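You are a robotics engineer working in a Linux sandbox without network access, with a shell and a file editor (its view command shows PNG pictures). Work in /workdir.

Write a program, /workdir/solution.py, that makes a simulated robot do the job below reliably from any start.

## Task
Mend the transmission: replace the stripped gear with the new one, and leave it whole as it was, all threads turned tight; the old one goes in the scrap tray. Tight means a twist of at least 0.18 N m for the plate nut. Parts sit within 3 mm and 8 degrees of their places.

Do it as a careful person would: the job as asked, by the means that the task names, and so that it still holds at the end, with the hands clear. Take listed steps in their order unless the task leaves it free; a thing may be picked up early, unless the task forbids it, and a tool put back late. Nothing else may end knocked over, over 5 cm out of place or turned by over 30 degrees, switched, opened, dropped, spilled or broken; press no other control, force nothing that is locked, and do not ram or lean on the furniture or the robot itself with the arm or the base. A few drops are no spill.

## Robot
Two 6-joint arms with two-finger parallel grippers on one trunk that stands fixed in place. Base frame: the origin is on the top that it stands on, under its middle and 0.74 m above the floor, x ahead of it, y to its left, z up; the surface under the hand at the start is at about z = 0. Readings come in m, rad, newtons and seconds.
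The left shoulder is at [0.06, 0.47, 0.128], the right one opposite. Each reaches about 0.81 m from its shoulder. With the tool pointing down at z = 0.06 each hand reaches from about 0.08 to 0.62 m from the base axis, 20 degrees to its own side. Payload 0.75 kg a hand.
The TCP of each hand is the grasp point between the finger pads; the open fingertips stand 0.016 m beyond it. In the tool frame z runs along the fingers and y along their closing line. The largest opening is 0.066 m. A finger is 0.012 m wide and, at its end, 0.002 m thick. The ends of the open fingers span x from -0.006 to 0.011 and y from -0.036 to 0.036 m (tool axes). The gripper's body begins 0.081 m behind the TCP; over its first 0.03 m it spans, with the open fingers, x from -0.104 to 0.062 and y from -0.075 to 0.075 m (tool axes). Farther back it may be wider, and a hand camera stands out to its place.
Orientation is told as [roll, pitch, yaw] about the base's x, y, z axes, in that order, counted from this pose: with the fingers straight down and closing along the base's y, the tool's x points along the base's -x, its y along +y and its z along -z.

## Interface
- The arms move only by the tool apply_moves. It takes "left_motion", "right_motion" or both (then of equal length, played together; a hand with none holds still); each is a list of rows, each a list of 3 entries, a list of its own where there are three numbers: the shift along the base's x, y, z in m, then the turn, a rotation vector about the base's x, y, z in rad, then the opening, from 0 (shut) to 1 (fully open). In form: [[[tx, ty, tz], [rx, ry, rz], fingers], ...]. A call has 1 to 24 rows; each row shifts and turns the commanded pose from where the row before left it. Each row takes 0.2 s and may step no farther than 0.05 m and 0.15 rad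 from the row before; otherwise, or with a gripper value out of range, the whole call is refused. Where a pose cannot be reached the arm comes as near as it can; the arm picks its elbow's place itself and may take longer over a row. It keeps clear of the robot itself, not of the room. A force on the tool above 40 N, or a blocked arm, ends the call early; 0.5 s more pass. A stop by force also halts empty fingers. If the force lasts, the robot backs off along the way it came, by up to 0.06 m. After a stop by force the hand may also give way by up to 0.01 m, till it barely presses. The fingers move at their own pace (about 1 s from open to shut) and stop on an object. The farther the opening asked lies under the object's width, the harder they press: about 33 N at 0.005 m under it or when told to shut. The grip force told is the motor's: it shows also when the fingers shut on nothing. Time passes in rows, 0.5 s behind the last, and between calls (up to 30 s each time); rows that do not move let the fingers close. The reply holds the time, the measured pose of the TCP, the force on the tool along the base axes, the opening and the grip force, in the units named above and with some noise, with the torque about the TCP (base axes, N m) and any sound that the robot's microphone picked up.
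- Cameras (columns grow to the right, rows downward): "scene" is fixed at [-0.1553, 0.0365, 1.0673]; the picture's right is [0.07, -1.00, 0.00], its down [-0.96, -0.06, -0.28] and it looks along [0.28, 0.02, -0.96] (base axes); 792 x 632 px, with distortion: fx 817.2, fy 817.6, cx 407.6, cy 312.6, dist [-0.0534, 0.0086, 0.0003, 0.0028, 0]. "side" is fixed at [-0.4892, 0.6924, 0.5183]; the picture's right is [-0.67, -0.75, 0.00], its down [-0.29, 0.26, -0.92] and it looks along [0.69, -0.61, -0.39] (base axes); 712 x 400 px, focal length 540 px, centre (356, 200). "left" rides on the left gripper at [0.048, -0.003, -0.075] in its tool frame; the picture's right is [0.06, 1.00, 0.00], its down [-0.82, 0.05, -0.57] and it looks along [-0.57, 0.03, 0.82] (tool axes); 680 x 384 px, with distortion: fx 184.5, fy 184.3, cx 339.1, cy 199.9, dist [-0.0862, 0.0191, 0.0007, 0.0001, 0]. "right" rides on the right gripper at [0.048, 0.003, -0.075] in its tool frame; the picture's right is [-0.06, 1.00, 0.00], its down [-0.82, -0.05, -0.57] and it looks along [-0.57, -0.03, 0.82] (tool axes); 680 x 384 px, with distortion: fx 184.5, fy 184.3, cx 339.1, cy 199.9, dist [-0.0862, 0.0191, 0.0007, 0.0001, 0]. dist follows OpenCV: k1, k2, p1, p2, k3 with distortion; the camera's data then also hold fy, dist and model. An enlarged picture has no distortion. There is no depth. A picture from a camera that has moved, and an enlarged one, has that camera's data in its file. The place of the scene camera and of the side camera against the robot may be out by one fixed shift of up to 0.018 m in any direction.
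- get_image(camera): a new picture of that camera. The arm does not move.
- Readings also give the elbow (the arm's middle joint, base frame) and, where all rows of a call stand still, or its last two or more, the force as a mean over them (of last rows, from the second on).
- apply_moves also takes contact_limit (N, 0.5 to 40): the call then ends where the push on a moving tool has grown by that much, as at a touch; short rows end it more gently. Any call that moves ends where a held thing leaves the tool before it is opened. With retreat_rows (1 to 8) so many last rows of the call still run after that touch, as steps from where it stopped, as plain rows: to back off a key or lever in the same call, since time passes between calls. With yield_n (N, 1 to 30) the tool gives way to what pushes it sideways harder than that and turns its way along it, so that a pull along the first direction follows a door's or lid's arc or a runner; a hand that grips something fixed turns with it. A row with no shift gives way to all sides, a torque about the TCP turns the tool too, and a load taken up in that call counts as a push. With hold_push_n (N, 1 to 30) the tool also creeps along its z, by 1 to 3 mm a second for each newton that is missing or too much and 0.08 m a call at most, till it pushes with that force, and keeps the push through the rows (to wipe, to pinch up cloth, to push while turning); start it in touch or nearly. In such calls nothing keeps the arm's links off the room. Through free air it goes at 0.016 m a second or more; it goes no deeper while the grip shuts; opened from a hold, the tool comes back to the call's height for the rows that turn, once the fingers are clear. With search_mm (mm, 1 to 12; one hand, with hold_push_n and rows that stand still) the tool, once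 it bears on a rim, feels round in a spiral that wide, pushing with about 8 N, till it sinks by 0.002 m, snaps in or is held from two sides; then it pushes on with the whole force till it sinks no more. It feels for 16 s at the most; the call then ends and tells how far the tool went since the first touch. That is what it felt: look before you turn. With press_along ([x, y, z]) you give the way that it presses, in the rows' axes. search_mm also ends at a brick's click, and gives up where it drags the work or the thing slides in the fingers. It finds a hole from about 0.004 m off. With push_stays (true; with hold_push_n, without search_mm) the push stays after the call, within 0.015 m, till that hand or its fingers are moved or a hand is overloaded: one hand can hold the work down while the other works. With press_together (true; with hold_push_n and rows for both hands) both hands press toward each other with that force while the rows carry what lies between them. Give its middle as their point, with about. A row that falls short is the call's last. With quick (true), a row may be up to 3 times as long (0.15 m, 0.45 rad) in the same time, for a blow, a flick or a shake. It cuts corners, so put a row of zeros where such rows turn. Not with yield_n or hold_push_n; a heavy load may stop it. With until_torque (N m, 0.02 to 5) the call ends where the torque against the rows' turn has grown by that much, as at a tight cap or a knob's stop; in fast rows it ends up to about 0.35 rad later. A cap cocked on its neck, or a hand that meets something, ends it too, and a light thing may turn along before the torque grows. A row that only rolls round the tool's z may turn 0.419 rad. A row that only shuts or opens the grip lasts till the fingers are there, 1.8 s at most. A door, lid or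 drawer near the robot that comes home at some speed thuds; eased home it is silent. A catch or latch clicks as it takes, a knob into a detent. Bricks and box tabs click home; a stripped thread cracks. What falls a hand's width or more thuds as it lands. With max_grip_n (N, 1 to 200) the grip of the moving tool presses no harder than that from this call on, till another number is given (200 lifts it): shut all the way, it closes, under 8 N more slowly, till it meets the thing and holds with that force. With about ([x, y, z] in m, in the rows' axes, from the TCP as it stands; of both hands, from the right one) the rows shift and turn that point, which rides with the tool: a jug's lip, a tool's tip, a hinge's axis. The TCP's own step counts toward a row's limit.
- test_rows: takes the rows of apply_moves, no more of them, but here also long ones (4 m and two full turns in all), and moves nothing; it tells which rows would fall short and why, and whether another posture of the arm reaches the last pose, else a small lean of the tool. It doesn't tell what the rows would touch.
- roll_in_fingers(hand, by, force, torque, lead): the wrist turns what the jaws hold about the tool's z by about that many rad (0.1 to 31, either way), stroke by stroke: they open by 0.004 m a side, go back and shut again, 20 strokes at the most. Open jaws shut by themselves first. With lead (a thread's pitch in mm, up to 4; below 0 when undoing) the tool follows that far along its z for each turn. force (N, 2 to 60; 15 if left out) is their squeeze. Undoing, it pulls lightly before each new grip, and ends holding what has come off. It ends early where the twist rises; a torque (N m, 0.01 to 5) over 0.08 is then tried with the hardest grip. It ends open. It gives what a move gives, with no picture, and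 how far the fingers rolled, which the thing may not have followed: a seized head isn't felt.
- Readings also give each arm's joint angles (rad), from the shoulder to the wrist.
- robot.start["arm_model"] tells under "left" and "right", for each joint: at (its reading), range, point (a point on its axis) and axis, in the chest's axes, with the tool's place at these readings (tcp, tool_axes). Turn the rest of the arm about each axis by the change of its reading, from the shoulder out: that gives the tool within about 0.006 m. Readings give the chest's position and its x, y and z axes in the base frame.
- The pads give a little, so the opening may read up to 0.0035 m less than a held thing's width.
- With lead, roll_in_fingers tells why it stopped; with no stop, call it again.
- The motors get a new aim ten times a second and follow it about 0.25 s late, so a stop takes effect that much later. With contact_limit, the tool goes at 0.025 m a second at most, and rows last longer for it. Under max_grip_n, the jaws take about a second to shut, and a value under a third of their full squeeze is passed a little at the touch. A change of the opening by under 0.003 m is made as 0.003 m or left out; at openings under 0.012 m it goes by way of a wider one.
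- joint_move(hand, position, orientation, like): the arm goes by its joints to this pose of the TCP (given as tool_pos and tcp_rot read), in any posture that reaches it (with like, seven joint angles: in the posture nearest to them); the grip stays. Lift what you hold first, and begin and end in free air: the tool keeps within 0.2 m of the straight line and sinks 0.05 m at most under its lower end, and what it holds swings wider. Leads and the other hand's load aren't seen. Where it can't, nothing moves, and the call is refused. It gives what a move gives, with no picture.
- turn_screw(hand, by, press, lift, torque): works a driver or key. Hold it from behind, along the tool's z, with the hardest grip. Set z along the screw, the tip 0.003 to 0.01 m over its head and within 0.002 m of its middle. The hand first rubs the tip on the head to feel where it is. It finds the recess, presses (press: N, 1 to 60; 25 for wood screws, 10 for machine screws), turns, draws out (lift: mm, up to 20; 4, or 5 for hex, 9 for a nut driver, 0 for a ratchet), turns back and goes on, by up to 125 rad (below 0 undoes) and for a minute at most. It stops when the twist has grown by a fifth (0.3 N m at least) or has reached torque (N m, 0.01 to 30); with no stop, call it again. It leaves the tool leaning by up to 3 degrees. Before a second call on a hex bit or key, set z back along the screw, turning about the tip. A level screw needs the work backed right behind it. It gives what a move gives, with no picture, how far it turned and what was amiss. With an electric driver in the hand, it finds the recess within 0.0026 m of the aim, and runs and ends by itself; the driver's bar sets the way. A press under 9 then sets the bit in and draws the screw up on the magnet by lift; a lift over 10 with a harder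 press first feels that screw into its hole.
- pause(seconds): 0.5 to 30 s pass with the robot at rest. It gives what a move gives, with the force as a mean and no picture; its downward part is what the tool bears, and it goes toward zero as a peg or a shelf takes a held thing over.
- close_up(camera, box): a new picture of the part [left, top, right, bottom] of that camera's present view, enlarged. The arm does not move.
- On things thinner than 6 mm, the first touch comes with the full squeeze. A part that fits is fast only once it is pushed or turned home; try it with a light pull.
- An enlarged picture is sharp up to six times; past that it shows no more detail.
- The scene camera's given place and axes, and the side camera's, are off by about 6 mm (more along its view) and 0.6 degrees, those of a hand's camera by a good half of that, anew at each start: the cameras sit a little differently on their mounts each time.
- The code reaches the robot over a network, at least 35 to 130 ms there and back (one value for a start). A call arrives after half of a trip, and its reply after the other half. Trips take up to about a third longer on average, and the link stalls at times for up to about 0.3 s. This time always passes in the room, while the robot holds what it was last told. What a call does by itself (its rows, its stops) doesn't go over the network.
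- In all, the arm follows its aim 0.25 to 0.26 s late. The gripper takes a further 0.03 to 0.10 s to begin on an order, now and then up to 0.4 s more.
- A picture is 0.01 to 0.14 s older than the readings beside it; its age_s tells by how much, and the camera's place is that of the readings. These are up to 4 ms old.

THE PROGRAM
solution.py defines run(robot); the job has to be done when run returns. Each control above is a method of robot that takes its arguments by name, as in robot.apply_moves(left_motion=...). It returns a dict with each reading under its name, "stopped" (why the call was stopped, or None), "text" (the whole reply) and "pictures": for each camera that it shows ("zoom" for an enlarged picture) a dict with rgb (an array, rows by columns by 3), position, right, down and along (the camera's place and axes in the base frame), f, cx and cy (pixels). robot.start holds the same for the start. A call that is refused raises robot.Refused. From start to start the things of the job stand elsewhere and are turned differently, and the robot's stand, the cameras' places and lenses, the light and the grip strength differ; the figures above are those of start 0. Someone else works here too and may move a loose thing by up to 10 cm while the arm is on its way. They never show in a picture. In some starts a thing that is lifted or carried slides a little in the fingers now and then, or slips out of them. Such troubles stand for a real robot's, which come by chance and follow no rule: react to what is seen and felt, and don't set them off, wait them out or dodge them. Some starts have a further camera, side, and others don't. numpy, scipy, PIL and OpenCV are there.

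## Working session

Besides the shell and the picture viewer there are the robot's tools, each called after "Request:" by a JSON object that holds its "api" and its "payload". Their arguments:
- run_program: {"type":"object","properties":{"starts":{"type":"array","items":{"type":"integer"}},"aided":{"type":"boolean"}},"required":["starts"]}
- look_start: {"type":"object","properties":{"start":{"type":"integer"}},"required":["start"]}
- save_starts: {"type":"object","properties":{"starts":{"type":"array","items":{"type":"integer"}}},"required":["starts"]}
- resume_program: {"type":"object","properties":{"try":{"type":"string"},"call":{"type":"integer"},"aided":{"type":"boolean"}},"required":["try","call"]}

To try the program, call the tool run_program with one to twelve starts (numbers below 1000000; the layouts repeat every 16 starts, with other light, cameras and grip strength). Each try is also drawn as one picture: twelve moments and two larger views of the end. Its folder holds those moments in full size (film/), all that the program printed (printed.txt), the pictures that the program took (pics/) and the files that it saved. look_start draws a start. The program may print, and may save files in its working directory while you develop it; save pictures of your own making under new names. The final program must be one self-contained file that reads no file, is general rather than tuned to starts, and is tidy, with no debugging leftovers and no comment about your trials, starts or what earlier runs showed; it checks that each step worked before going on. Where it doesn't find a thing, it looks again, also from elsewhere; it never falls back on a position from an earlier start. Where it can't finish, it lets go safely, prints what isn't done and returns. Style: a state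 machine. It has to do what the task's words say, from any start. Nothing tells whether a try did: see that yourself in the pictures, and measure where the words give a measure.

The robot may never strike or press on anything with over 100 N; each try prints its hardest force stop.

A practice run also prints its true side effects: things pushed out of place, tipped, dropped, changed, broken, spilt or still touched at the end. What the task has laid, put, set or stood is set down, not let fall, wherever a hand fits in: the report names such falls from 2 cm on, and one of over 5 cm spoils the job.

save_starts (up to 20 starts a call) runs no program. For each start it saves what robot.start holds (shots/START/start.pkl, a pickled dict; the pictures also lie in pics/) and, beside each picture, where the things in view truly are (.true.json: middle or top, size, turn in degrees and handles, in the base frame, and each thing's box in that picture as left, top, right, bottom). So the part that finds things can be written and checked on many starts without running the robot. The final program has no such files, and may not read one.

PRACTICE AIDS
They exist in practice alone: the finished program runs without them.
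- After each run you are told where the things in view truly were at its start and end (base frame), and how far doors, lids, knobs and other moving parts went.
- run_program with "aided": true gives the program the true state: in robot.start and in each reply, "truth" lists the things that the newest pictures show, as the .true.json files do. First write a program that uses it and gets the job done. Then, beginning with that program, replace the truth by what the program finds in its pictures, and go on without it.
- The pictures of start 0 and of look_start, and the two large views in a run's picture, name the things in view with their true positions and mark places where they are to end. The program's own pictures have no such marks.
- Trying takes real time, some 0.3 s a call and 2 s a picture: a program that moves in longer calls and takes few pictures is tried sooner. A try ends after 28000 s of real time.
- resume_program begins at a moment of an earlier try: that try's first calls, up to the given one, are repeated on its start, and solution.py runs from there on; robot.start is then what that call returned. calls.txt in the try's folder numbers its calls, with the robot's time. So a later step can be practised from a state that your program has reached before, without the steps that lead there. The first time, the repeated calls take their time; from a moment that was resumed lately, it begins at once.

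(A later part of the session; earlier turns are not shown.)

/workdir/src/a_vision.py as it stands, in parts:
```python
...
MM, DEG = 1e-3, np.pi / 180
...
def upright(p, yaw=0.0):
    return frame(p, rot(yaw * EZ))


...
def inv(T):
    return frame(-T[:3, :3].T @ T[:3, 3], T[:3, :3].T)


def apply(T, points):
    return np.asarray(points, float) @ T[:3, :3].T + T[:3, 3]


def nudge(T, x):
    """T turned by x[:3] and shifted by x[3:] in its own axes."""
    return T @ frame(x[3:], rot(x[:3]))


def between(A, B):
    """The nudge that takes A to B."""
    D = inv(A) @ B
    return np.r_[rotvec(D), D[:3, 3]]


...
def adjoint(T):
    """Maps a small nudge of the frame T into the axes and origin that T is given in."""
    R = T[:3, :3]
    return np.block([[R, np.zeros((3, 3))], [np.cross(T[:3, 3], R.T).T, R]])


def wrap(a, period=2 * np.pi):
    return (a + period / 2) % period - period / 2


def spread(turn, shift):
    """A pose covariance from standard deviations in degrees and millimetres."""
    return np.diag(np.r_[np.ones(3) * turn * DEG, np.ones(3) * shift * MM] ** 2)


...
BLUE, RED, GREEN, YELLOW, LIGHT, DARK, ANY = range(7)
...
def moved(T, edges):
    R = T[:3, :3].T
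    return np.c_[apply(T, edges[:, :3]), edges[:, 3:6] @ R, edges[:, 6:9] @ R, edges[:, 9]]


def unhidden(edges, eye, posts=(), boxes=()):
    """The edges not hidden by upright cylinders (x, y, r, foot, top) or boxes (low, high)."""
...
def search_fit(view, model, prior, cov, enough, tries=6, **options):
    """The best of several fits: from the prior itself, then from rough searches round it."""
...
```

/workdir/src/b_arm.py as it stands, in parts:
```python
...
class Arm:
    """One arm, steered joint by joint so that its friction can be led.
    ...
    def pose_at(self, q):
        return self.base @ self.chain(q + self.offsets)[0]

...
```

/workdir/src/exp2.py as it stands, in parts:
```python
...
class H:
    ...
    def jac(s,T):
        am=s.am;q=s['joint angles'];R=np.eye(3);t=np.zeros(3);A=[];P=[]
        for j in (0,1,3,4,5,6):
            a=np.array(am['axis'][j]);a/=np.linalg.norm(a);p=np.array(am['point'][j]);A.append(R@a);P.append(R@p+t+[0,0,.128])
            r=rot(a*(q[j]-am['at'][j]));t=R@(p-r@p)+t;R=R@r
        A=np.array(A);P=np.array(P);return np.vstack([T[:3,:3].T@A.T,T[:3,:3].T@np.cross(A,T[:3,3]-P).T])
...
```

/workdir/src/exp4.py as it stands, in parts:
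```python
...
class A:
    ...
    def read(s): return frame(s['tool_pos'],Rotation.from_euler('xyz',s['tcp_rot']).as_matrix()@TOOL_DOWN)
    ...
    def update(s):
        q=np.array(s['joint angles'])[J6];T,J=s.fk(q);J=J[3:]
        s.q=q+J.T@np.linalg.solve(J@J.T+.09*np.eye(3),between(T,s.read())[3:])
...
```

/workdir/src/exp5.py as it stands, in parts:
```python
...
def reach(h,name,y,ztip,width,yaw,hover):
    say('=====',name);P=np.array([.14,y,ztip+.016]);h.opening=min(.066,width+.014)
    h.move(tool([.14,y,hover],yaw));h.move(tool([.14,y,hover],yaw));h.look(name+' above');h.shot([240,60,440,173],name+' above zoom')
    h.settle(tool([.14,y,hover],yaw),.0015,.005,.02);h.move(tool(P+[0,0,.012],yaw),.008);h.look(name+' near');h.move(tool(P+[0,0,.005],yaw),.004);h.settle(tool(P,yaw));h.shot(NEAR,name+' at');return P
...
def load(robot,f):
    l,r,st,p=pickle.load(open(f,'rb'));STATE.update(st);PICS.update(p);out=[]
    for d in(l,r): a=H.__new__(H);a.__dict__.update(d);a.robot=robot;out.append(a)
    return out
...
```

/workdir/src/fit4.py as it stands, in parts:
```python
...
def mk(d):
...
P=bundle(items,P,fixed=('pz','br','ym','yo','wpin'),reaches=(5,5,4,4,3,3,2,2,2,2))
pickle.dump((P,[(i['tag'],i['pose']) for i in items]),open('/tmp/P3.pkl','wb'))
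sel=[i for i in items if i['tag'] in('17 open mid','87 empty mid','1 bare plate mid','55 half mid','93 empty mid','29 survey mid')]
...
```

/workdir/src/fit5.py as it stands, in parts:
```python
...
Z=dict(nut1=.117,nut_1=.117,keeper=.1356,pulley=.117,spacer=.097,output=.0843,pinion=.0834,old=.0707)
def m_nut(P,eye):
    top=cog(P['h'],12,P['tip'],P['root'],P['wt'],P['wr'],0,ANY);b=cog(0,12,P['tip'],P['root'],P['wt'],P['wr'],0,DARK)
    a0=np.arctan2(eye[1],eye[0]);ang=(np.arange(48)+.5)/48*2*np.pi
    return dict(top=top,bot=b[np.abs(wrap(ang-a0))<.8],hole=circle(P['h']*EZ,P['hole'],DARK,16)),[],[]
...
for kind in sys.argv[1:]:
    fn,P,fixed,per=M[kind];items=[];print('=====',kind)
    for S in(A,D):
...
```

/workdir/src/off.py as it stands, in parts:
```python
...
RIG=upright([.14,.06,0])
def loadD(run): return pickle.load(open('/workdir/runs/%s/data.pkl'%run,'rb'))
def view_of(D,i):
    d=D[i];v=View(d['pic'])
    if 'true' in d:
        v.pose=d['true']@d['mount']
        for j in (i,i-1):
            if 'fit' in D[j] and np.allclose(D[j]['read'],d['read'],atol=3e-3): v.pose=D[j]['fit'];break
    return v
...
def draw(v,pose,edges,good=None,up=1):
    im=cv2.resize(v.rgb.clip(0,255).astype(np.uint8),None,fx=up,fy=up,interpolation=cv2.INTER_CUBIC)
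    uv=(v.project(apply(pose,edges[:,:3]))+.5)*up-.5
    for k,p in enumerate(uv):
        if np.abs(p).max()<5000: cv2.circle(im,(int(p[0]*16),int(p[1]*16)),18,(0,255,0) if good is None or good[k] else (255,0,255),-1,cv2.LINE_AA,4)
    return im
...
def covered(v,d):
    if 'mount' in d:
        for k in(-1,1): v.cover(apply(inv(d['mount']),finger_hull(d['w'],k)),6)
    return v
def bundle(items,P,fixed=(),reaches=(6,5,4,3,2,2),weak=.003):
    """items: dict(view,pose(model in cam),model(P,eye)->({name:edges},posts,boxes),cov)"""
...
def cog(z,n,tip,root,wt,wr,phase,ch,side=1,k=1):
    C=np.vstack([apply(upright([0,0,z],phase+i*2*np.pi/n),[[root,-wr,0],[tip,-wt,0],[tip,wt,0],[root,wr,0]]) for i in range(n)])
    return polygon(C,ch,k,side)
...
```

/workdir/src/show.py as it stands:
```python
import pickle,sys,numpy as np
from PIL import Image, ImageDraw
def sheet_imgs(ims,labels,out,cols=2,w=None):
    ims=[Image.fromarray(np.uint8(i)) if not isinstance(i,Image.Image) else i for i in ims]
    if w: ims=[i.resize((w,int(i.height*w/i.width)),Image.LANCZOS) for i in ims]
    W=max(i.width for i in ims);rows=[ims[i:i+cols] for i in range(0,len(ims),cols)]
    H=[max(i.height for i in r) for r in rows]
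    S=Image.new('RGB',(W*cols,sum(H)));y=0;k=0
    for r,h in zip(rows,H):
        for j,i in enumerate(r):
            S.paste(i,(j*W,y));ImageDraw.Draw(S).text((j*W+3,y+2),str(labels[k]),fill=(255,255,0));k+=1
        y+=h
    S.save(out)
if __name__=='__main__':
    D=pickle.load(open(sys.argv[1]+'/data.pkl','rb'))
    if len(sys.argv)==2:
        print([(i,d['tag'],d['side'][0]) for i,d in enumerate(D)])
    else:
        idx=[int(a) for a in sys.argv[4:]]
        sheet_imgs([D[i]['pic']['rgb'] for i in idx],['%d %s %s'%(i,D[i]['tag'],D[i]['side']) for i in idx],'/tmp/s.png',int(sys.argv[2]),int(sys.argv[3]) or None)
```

View /tmp/s.png

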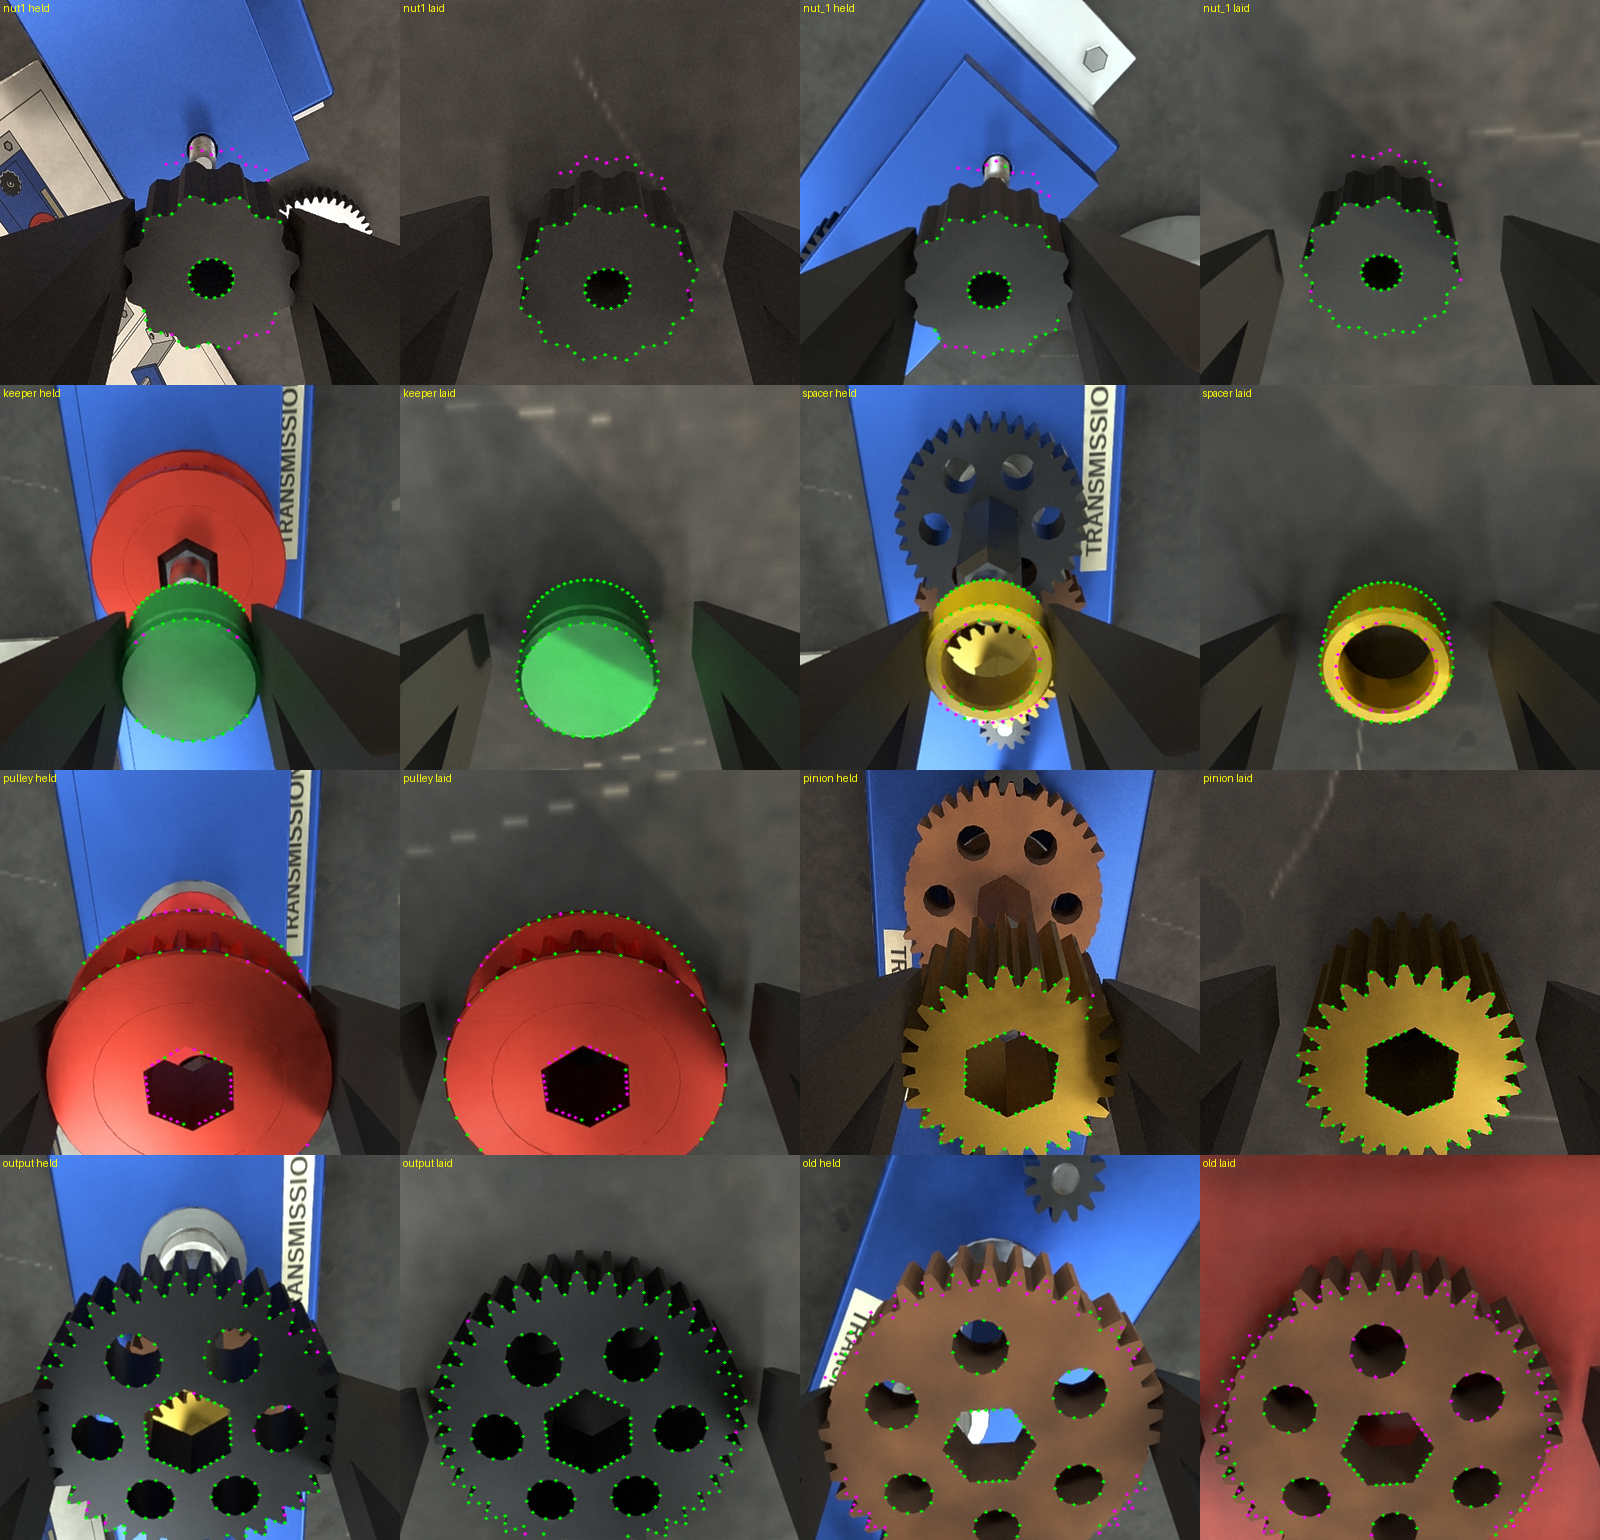

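```bash
cd /workdir; cat > src/fit6.py <<'E'
src=open('/workdir/src/fit4.py').read()
exec(src[:src.index('items=[]')])
s5=open('/workdir/src/fit5.py').read();exec(s5[s5.index('def m_nut'):s5.index('M=dict')].replace(",40,",",42,").replace("b=cog(0,12","b=cog(P['k'],12"))
P3,poses=pickle.load(open('/tmp/P3.pkl','rb'));P.update(P3);P.update(br=.003,bz=.067,bb=.061)
K=dict(nut=(m_nut,dict(h=.0203,k=.008,tip=.01289,root=.01129,wt=.00095,wr=.00228,hole=.00324),.117),
 keeper=(m_keeper,dict(r=.0111,h=.0142,c=.0008,r2=.0103,z=.1356),None),spacer=(m_spacer,dict(r=.0105,h=.0095,c=.0005,c2=.0004,r2=.0102,ri=.008,z=.0972),None),
 pulley=(m_pulley,dict(r=.0213,h=.0172,c=.0003,r2=.0211,hex=.00756,z=.1175),None),pinion=(m_pinion,dict(h=.0238,tip=.01651,root=.01374,wt=.00066,wr=.00136,a=7.5*DEG,hex=.00756),.0834),
 output=(m_output,dict(h=.0127,tip=.02413,root=.0214,wt=.00066,wr=.00138,a=0,hex=.00756,hr=.00403,hR=.0142),.0843),
 old=(m_old,dict(h=.0127,tip=.02794,root=.0252,wt=.00066,wr=.0014,a=0,hex=.00756,hr=.00402,hR=.0165),.0707))
for k,(fn,p,z) in K.items():
    for a,b in p.items(): P[('a' if a=='a' else '')+k+'.'+a]=b
def mk2(d):
    base=mk(d);name=d['tag'].split()[0];kind='nut' if name.startswith('nut') else name
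    def model(P,eye):
        G,posts,boxes=base(P,eye)
        for k in('keeper','pulley','spacer','output','pinion','gholes','boreym','boreyo','nut1','nut-1'): G.pop(k,None)
        fn,p,z=K[kind];p={a:P[('a' if a=='a' else '')+kind+'.'+a] for a in p}
        y=dict(nut1=P['ys'],nut_1=-P['ys2'],pinion=P['ym'],old=P['ym']).get(name,P['yo']);T=upright([0,y,p.get('z',z)],90*DEG)
        for k,e in fn(p,apply(inv(T),eye))[0].items(): G[kind+' '+k]=moved(T,e)
        if kind=='nut':
            b=cog(p['k'],12,p['tip'],p['root'],p['wt'],p['wr'],0,DARK);a0=np.arctan2(*apply(inv(T),d['eye'])[1::-1]);G['nut bot']=moved(T,b[np.abs(wrap((np.arange(48)+.5)/48*2*np.pi-a0))<.8])
            posts=[q for q in posts if q[2]!=.0135]+[(0,y,.011,.117,.136)]
        if kind=='keeper': posts=[q for q in posts if q[2]!=.0102]+[(0,y,.0098,.136,.149)]
        return G,posts,boxes
    return model
items=[]
for S in(A,D):
  for i,d in enumerate(S):
    t=d['tag'].split(' ',1)
    if 'true' in d and len(t)>1 and t[1] in('above','above zoom','near','at') and t[0]!='plate':
        v=covered(view_of(S,i),d);pose=inv(v.pose)@RIG;d['eye']=inv(pose)[:3,3];items.append(dict(view=v,pose=pose,model=mk2(d),cov=spread(1,2),tag='%d %s'%(i,d['tag'])))
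def flat(it):
    def m(eye):
        G,posts,boxes=it['model'](P,eye);return unhidden(np.vstack([e for k,e in G.items()]),eye,posts,boxes)
    return m
for it in items:
    B=adjoint(inv(it['pose']));f=search_fit(it['view'],flat(it),it['pose'],B@spread(1,2)@B.T,.8,3);it['pose']=f.pose;print(it['tag'],round(f.share,2),end='; ')
P=bundle(items,P,fixed=[k for k in P if '.' not in k and k not in('bz','bb','bx','by','by2')],reaches=(5,4,4,3,3,2,2,2),weak=.001)
pickle.dump(P,open('/tmp/P4.pkl','wb'))
sel=[i for i in items if i['tag'].endswith(' at')]
sheet_imgs([draw(i['view'],i['pose'],i['E'],i['good'])[:,140:540] for i in sel],[i['tag'] for i in sel],'/tmp/s.png',4)
E
time OMP_NUM_THREADS=1 python3 src/fit6.py
```

```text
9 nut1 above 0.93; 10 nut1 above zoom 0.79; 11 nut1 near 0.84; 12 nut1 at 0.81; 34 keeper above 0.85; 35 keeper above zoom 0.86; 36 keeper near 0.89; 37 keeper at 0.81; 46 pulley above 0.85; 47 pulley above zoom 0.82; 48 pulley near 0.84; 49 pulley at 0.62; 58 nut_1 above 0.91; 59 nut_1 above zoom 0.75; 60 nut_1 near 0.85; 61 nut_1 at 0.8; 28 spacer above 0.88; 29 spacer above zoom 0.85; 30 spacer near 0.88; 31 spacer at 0.66; 40 output above 0.86; 41 output above zoom 0.9; 42 output near 0.88; 43 output at 0.83; 62 pinion above 0.94; 63 pinion above zoom 0.77; 64 pinion near 0.85; 65 pinion at 0.7; 74 old above 0.78; 75 old above zoom 0.87; 76 old near 0.81; 77 old at 0.51; bx 36.82±0.04  by 104.65±0.12  bz 67.46±0.16  bb 61.33±0.72  by2 104.82±0.08  nut.h 20.08±0.10  nut.k 6.33±0.19  nut.tip 12.98±0.03  nut.root 11.39±0.21  nut.wt 0.94±0.60  nut.wr 2.30±0.78  nut.hole 3.26±0.02  keeper.r 10.96±0.04  keeper.h 14.05±0.21  keeper.c 0.70±0.25  keeper.r2 10.22±0.07  keeper.z 136.84±0.29  spacer.r 10.50±0.04  spacer.h 9.17±0.32  spacer.c 0.28±0.35  spacer.c2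 0.63±0.28  spacer.r2 10.52±0.07  spacer.ri 8.15±0.05  spacer.z 97.52±0.22  pulley.r 21.31±0.06  pulley.h 17.09±0.40  pulley.c -0.31±0.22  pulley.r2 20.89±0.06  pulley.hex 7.24±0.06  pulley.z 117.74±0.30  pinion.h 23.46±0.08  pinion.tip 16.45±0.03  pinion.root 13.70±0.10  pinion.wt 0.67±0.69  pinion.wr 1.36±0.72  apinion.a 7.48±0.09  pinion.hex 7.56±1.00  output.h 12.74±0.11  output.tip 24.03±0.04  output.root 21.36±0.07  output.wt 0.66±0.70  output.wr 1.38±0.71  aoutput.a -0.00±0.07  output.hex 7.56±1.00  output.hr 4.03±0.02  output.hR 14.16±0.04  old.h 12.58±0.08  old.tip 27.88±0.04  old.root 25.19±0.06  old.wt 0.68±0.70  old.wr 1.42±0.71  aold.a 0.05±0.06  old.hex 7.56±1.00  old.hr 3.97±0.02  old.hR 16.52±0.04
   baseX-1      n  787 found 0.96 good 0.85 med -0.03
   baseY-1      n  139 found 0.96 good 0.85 med 0.04
   baseX1       n  959 found 0.96 good 0.87 med 0.05
   baseY1       n   86 found 0.93 good 0.85 med 0.05
   label        n  724 found 0.99 good 0.97 med -0.02
   plateX       n  780 found 0.97 good 0.73 med -0.02
   plateY       n  110 found 0.97 good 0.79 med -0.14
   ringym       n  199 found 0.99 good 0.93 med 0.06
   redym        n  204 found 1.00 good 0.93 med 0.13
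   ringyo       n   82 found 1.00 good 1.00 med -0.09
   redyo        n   82 found 1.00 good 1.00 med -0.11
   tip          n  390 found 1.00 good 0.96 med -0.02
   nut top      n  378 found 0.99 good 0.89 med -0.01
   nut bot      n   98 found 0.76 good 0.64 med -0.00
   nut hole     n  128 found 1.00 good 0.98 med 0.03
   hole1        n   12 found 1.00 good 0.92 med 0.03
   stud1        n   32 found 1.00 good 0.97 med 0.03
   keeper far   n   94 found 1.00 good 0.97 med 0.02
   keeper near  n   96 found 1.00 good 0.98 med 0.02
   keeper sides n   32 found 1.00 good 1.00 med 0.04
   keeper rim   n   64 found 0.98 good 0.92 med -0.01
   stub         n  175 found 1.00 good 0.91 med -0.04
   pulley far   n   74 found 0.95 good 0.76 med -0.13
   pulley near  n   96 found 1.00 good 0.99 med -0.04
   pulley rim   n   64 found 0.80 good 0.70 med 0.02
   pulley hex   n  100 found 0.57 good 0.40 med -0.18
   motor        n  284 found 0.81 good 0.61 med 0.33
   pin          n   98 found 0.99 good 0.73 med -0.09
   flangeyo     n   98 found 0.96 good 0.79 med 0.05
   stand-1      n  172 found 0.83 good 0.70 med -0.12
   stand1       n   67 found 0.75 good 0.67 med 0.03
   stud-1       n   46 found 1.00 good 1.00 med -0.12
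   spacer far   n   48 found 1.00 good 1.00 med -0.28
   spacer near  n   96 found 1.00 good 0.99 med -0.04
   spacer sides n   32 found 1.00 good 0.91 med -0.01
   spacer rim   n   64 found 1.00 good 0.97 med -0.01
   spacer in    n   59 found 1.00 good 0.95 med 0.06
   output teeth n  510 found 1.00 good 0.88 med -0.02
   output holes n  184 found 1.00 good 0.91 med 0.06
   pinion teeth n  352 found 0.97 good 0.96 med -0.01
   old teeth    n  507 found 0.94 good 0.73 med -0.02
   old holes    n  177 found 0.99 good 0.89 med 0.06
real	0m43.716s
user	0m42.646s
sys	0m0.452s
```

View /tmp/s.png

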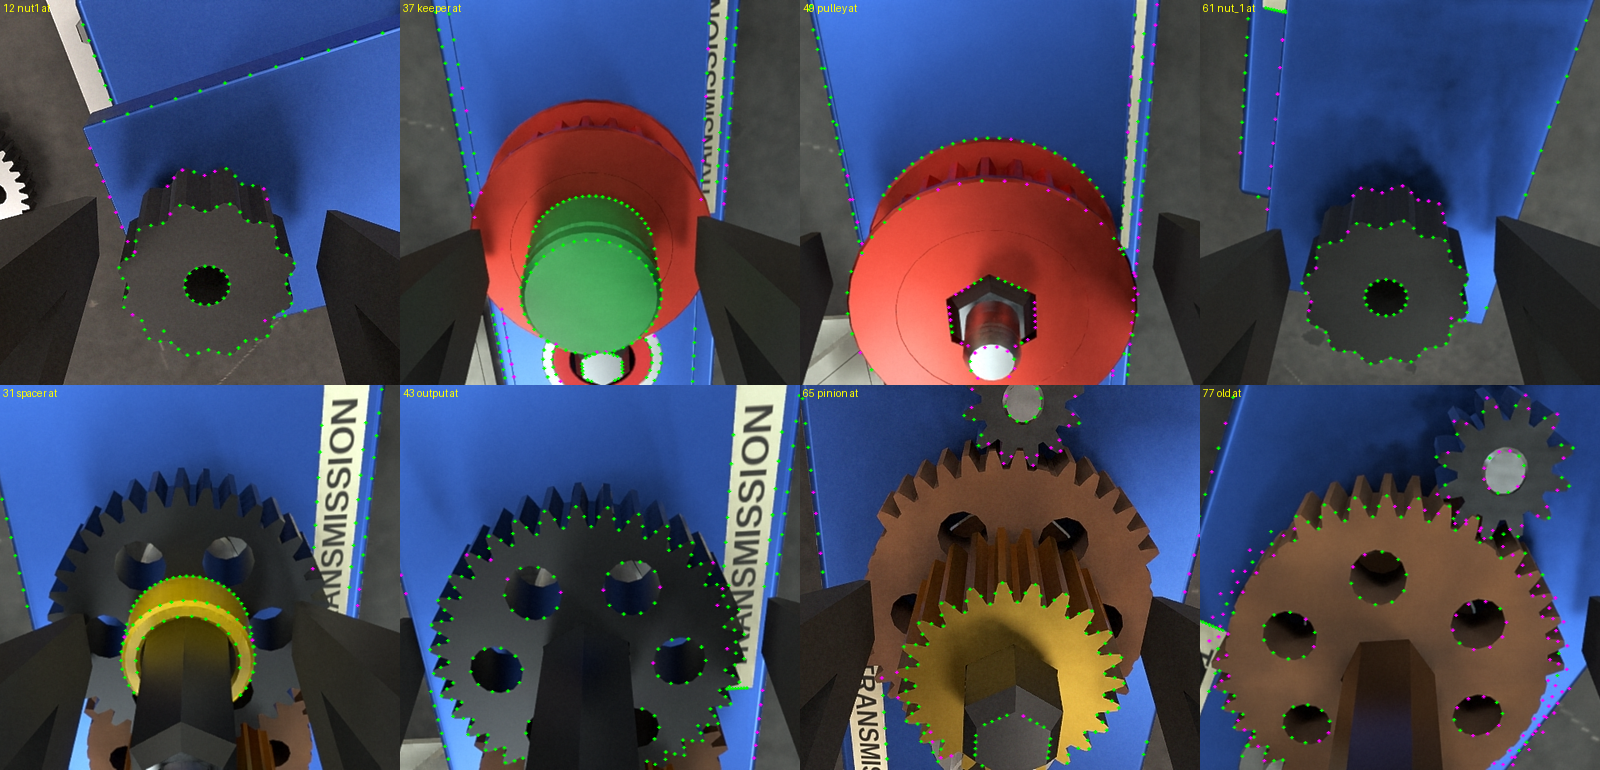

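```bash
cd /workdir; cat > src/fit7.py <<'E'
exec(open('/workdir/src/off.py').read());exec(open('/workdir/src/b_arm.py').read())
D=loadD('010_start1');A=loadD('009_start1')
P3,poses=pickle.load(open('/tmp/P3.pkl','rb'));it=iter(poses);obs=[]
for S in(A,D):
  for i,d in enumerate(S):
    t=d['tag']
    if 'true' in d and (t.split()[0] in('survey','bare','open','half','empty') or 'above' in t):
        tag,pose=next(it)
        if not t.endswith(('mid','zoom')): obs.append((d,RIG@inv(pose)))
l,r,_,_=pickle.load(open('/workdir/runs/010_start1/state254.pkl','rb'))
for st in(l,r):
    a=Arm.__new__(Arm);a.__dict__.update(st);O=[(d,C) for d,C in obs if d['side']==a.side]
    def res(x,free):
        a.offsets=x[:6];a.base=upright(x[7:10],x[6]);M=nudge(np.eye(4),x[10:16]*free)@a.mount
        R=np.array([between(C,a.pose_at(d['q'])@M) for d,C in O])/np.r_[[.15*DEG]*3,[.0004]*3]
        return np.r_[R.ravel(),x[:6]/(3*DEG),x[6]/DEG,x[7:10]/.01,x[10:13]/(.4*DEG),x[13:16]/.003]
    for free in(0,1):
        s=least_squares(res,np.zeros(16),args=(free,),loss='soft_l1');R=s.fun[:-16].reshape(-1,6)*np.r_[[.15]*3,[.4]*3];sd=np.sqrt(np.diag(np.linalg.inv(s.jac.T@s.jac)))
        print(a.side,len(O),'rms',R.std(0).round(2),'offs',(s.x[:7]/DEG).round(2),(s.x[7:10]*1e3).round(1),'mount',(s.x[10:13]/DEG).round(2),(s.x[13:]*1e3).round(2),'+-',(sd[13:]*1e3).round(2))
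    print(a.points.round(3),a.axes.round(2),a.limits.round(2),a.home.round(3),a.mount.round(4),sep='\n')
E
python3 src/fit7.py
```

```text
left 18 rms [0.11 0.11 0.1  0.52 0.38 0.35] offs [ 1.45 -0.35  0.62 -3.65 -0.39  1.75 -0.26] [ 0.7 -4.8 -0.1] mount [0. 0. 0.] [0. 0. 0.] +- [3. 3. 3.]
left 18 rms [0.07 0.1  0.1  0.38 0.28 0.22] offs [ 1.29  0.15 -0.03 -3.77 -0.28  1.41 -0.07] [-1.1 -3.5 -0.6] mount [ 0.18  0.05 -0.02] [ 0.91  0.13 -0.54] +- [0.25 0.25 2.8 ]
[[0.06  0.47  0.08 ]
 [0.06  0.47  0.128]
 [0.128 0.352 0.402]
 [0.222 0.188 0.467]
 [0.269 0.106 0.5  ]
 [0.268 0.108 0.395]]
[[ 0.    0.   -1.  ]
 [ 0.87  0.5   0.  ]
 [ 0.87  0.5   0.  ]
 [-0.47  0.82 -0.32]
 [ 0.87  0.5  -0.  ]
 [ 0.01 -0.01  1.  ]]
[[-3.05  3.05]
 [-1.82  1.22]
 [ 0.03  3.11]
 [-3.05  3.05]
 [-1.83  2.2 ]
 [-3.05  3.05]]
[[-1.     0.005 -0.008  0.267]
 [ 0.005  1.     0.013  0.109]
 [ 0.008  0.013 -1.     0.3  ]
 [ 0.     0.     0.     1.   ]]
[[ 0.0586 -0.8161 -0.5749  0.0431]
 [ 0.9983  0.0464  0.0358 -0.0048]
 [-0.0026 -0.576   0.8174 -0.0718]
 [ 0.      0.      0.      1.    ]]
right 18 rms [0.19 0.11 0.07 0.45 0.57 0.48] offs [ 0.5  -0.26 -1.62 -2.04  4.28 -3.76  0.64] [ 6.8  2.  -9.3] mount [0. 0. 0.] [0. 0. 0.] +- [3. 3. 3.]
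right 18 rms [0.18 0.1  0.06 0.3  0.5  0.44] offs [ 0.3  -0.04 -0.74 -1.95  3.2  -4.05  0.5 ] [ 5.5  1.7 -3.2] mount [ 0.14 -0.06 -0.04] [ 0.91  0.06 -0.35] +- [0.17 0.2  2.55]
[[ 0.06  -0.47   0.08 ]
 [ 0.06  -0.47   0.128]
 [ 0.127 -0.353  0.402]
 [ 0.221 -0.189  0.468]
 [ 0.268 -0.107  0.5  ]
 [ 0.268 -0.108  0.396]]
[[ 0.    0.    1.  ]
 [-0.87  0.5   0.  ]
 [-0.87  0.5   0.  ]
 [ 0.47  0.82  0.33]
 [-0.87  0.5   0.  ]
 [-0.01 -0.01 -1.  ]]
[[-3.05  3.05]
 [-1.82  1.22]
 [ 0.03  3.11]
 [-3.05  3.05]
 [-1.83  2.2 ]
 [-3.05  3.05]]
[[-1.    -0.005 -0.006  0.267]
 [-0.004  1.    -0.012 -0.109]
 [ 0.006 -0.012 -1.     0.301]
 [ 0.     0.     0.     1.   ]]
[[-0.0601 -0.8161 -0.5748  0.048 ]
 [ 0.9982 -0.0478 -0.0365  0.0042]
 [ 0.0024 -0.576   0.8175 -0.0754]
 [ 0.      0.      0.      1.    ]]
```

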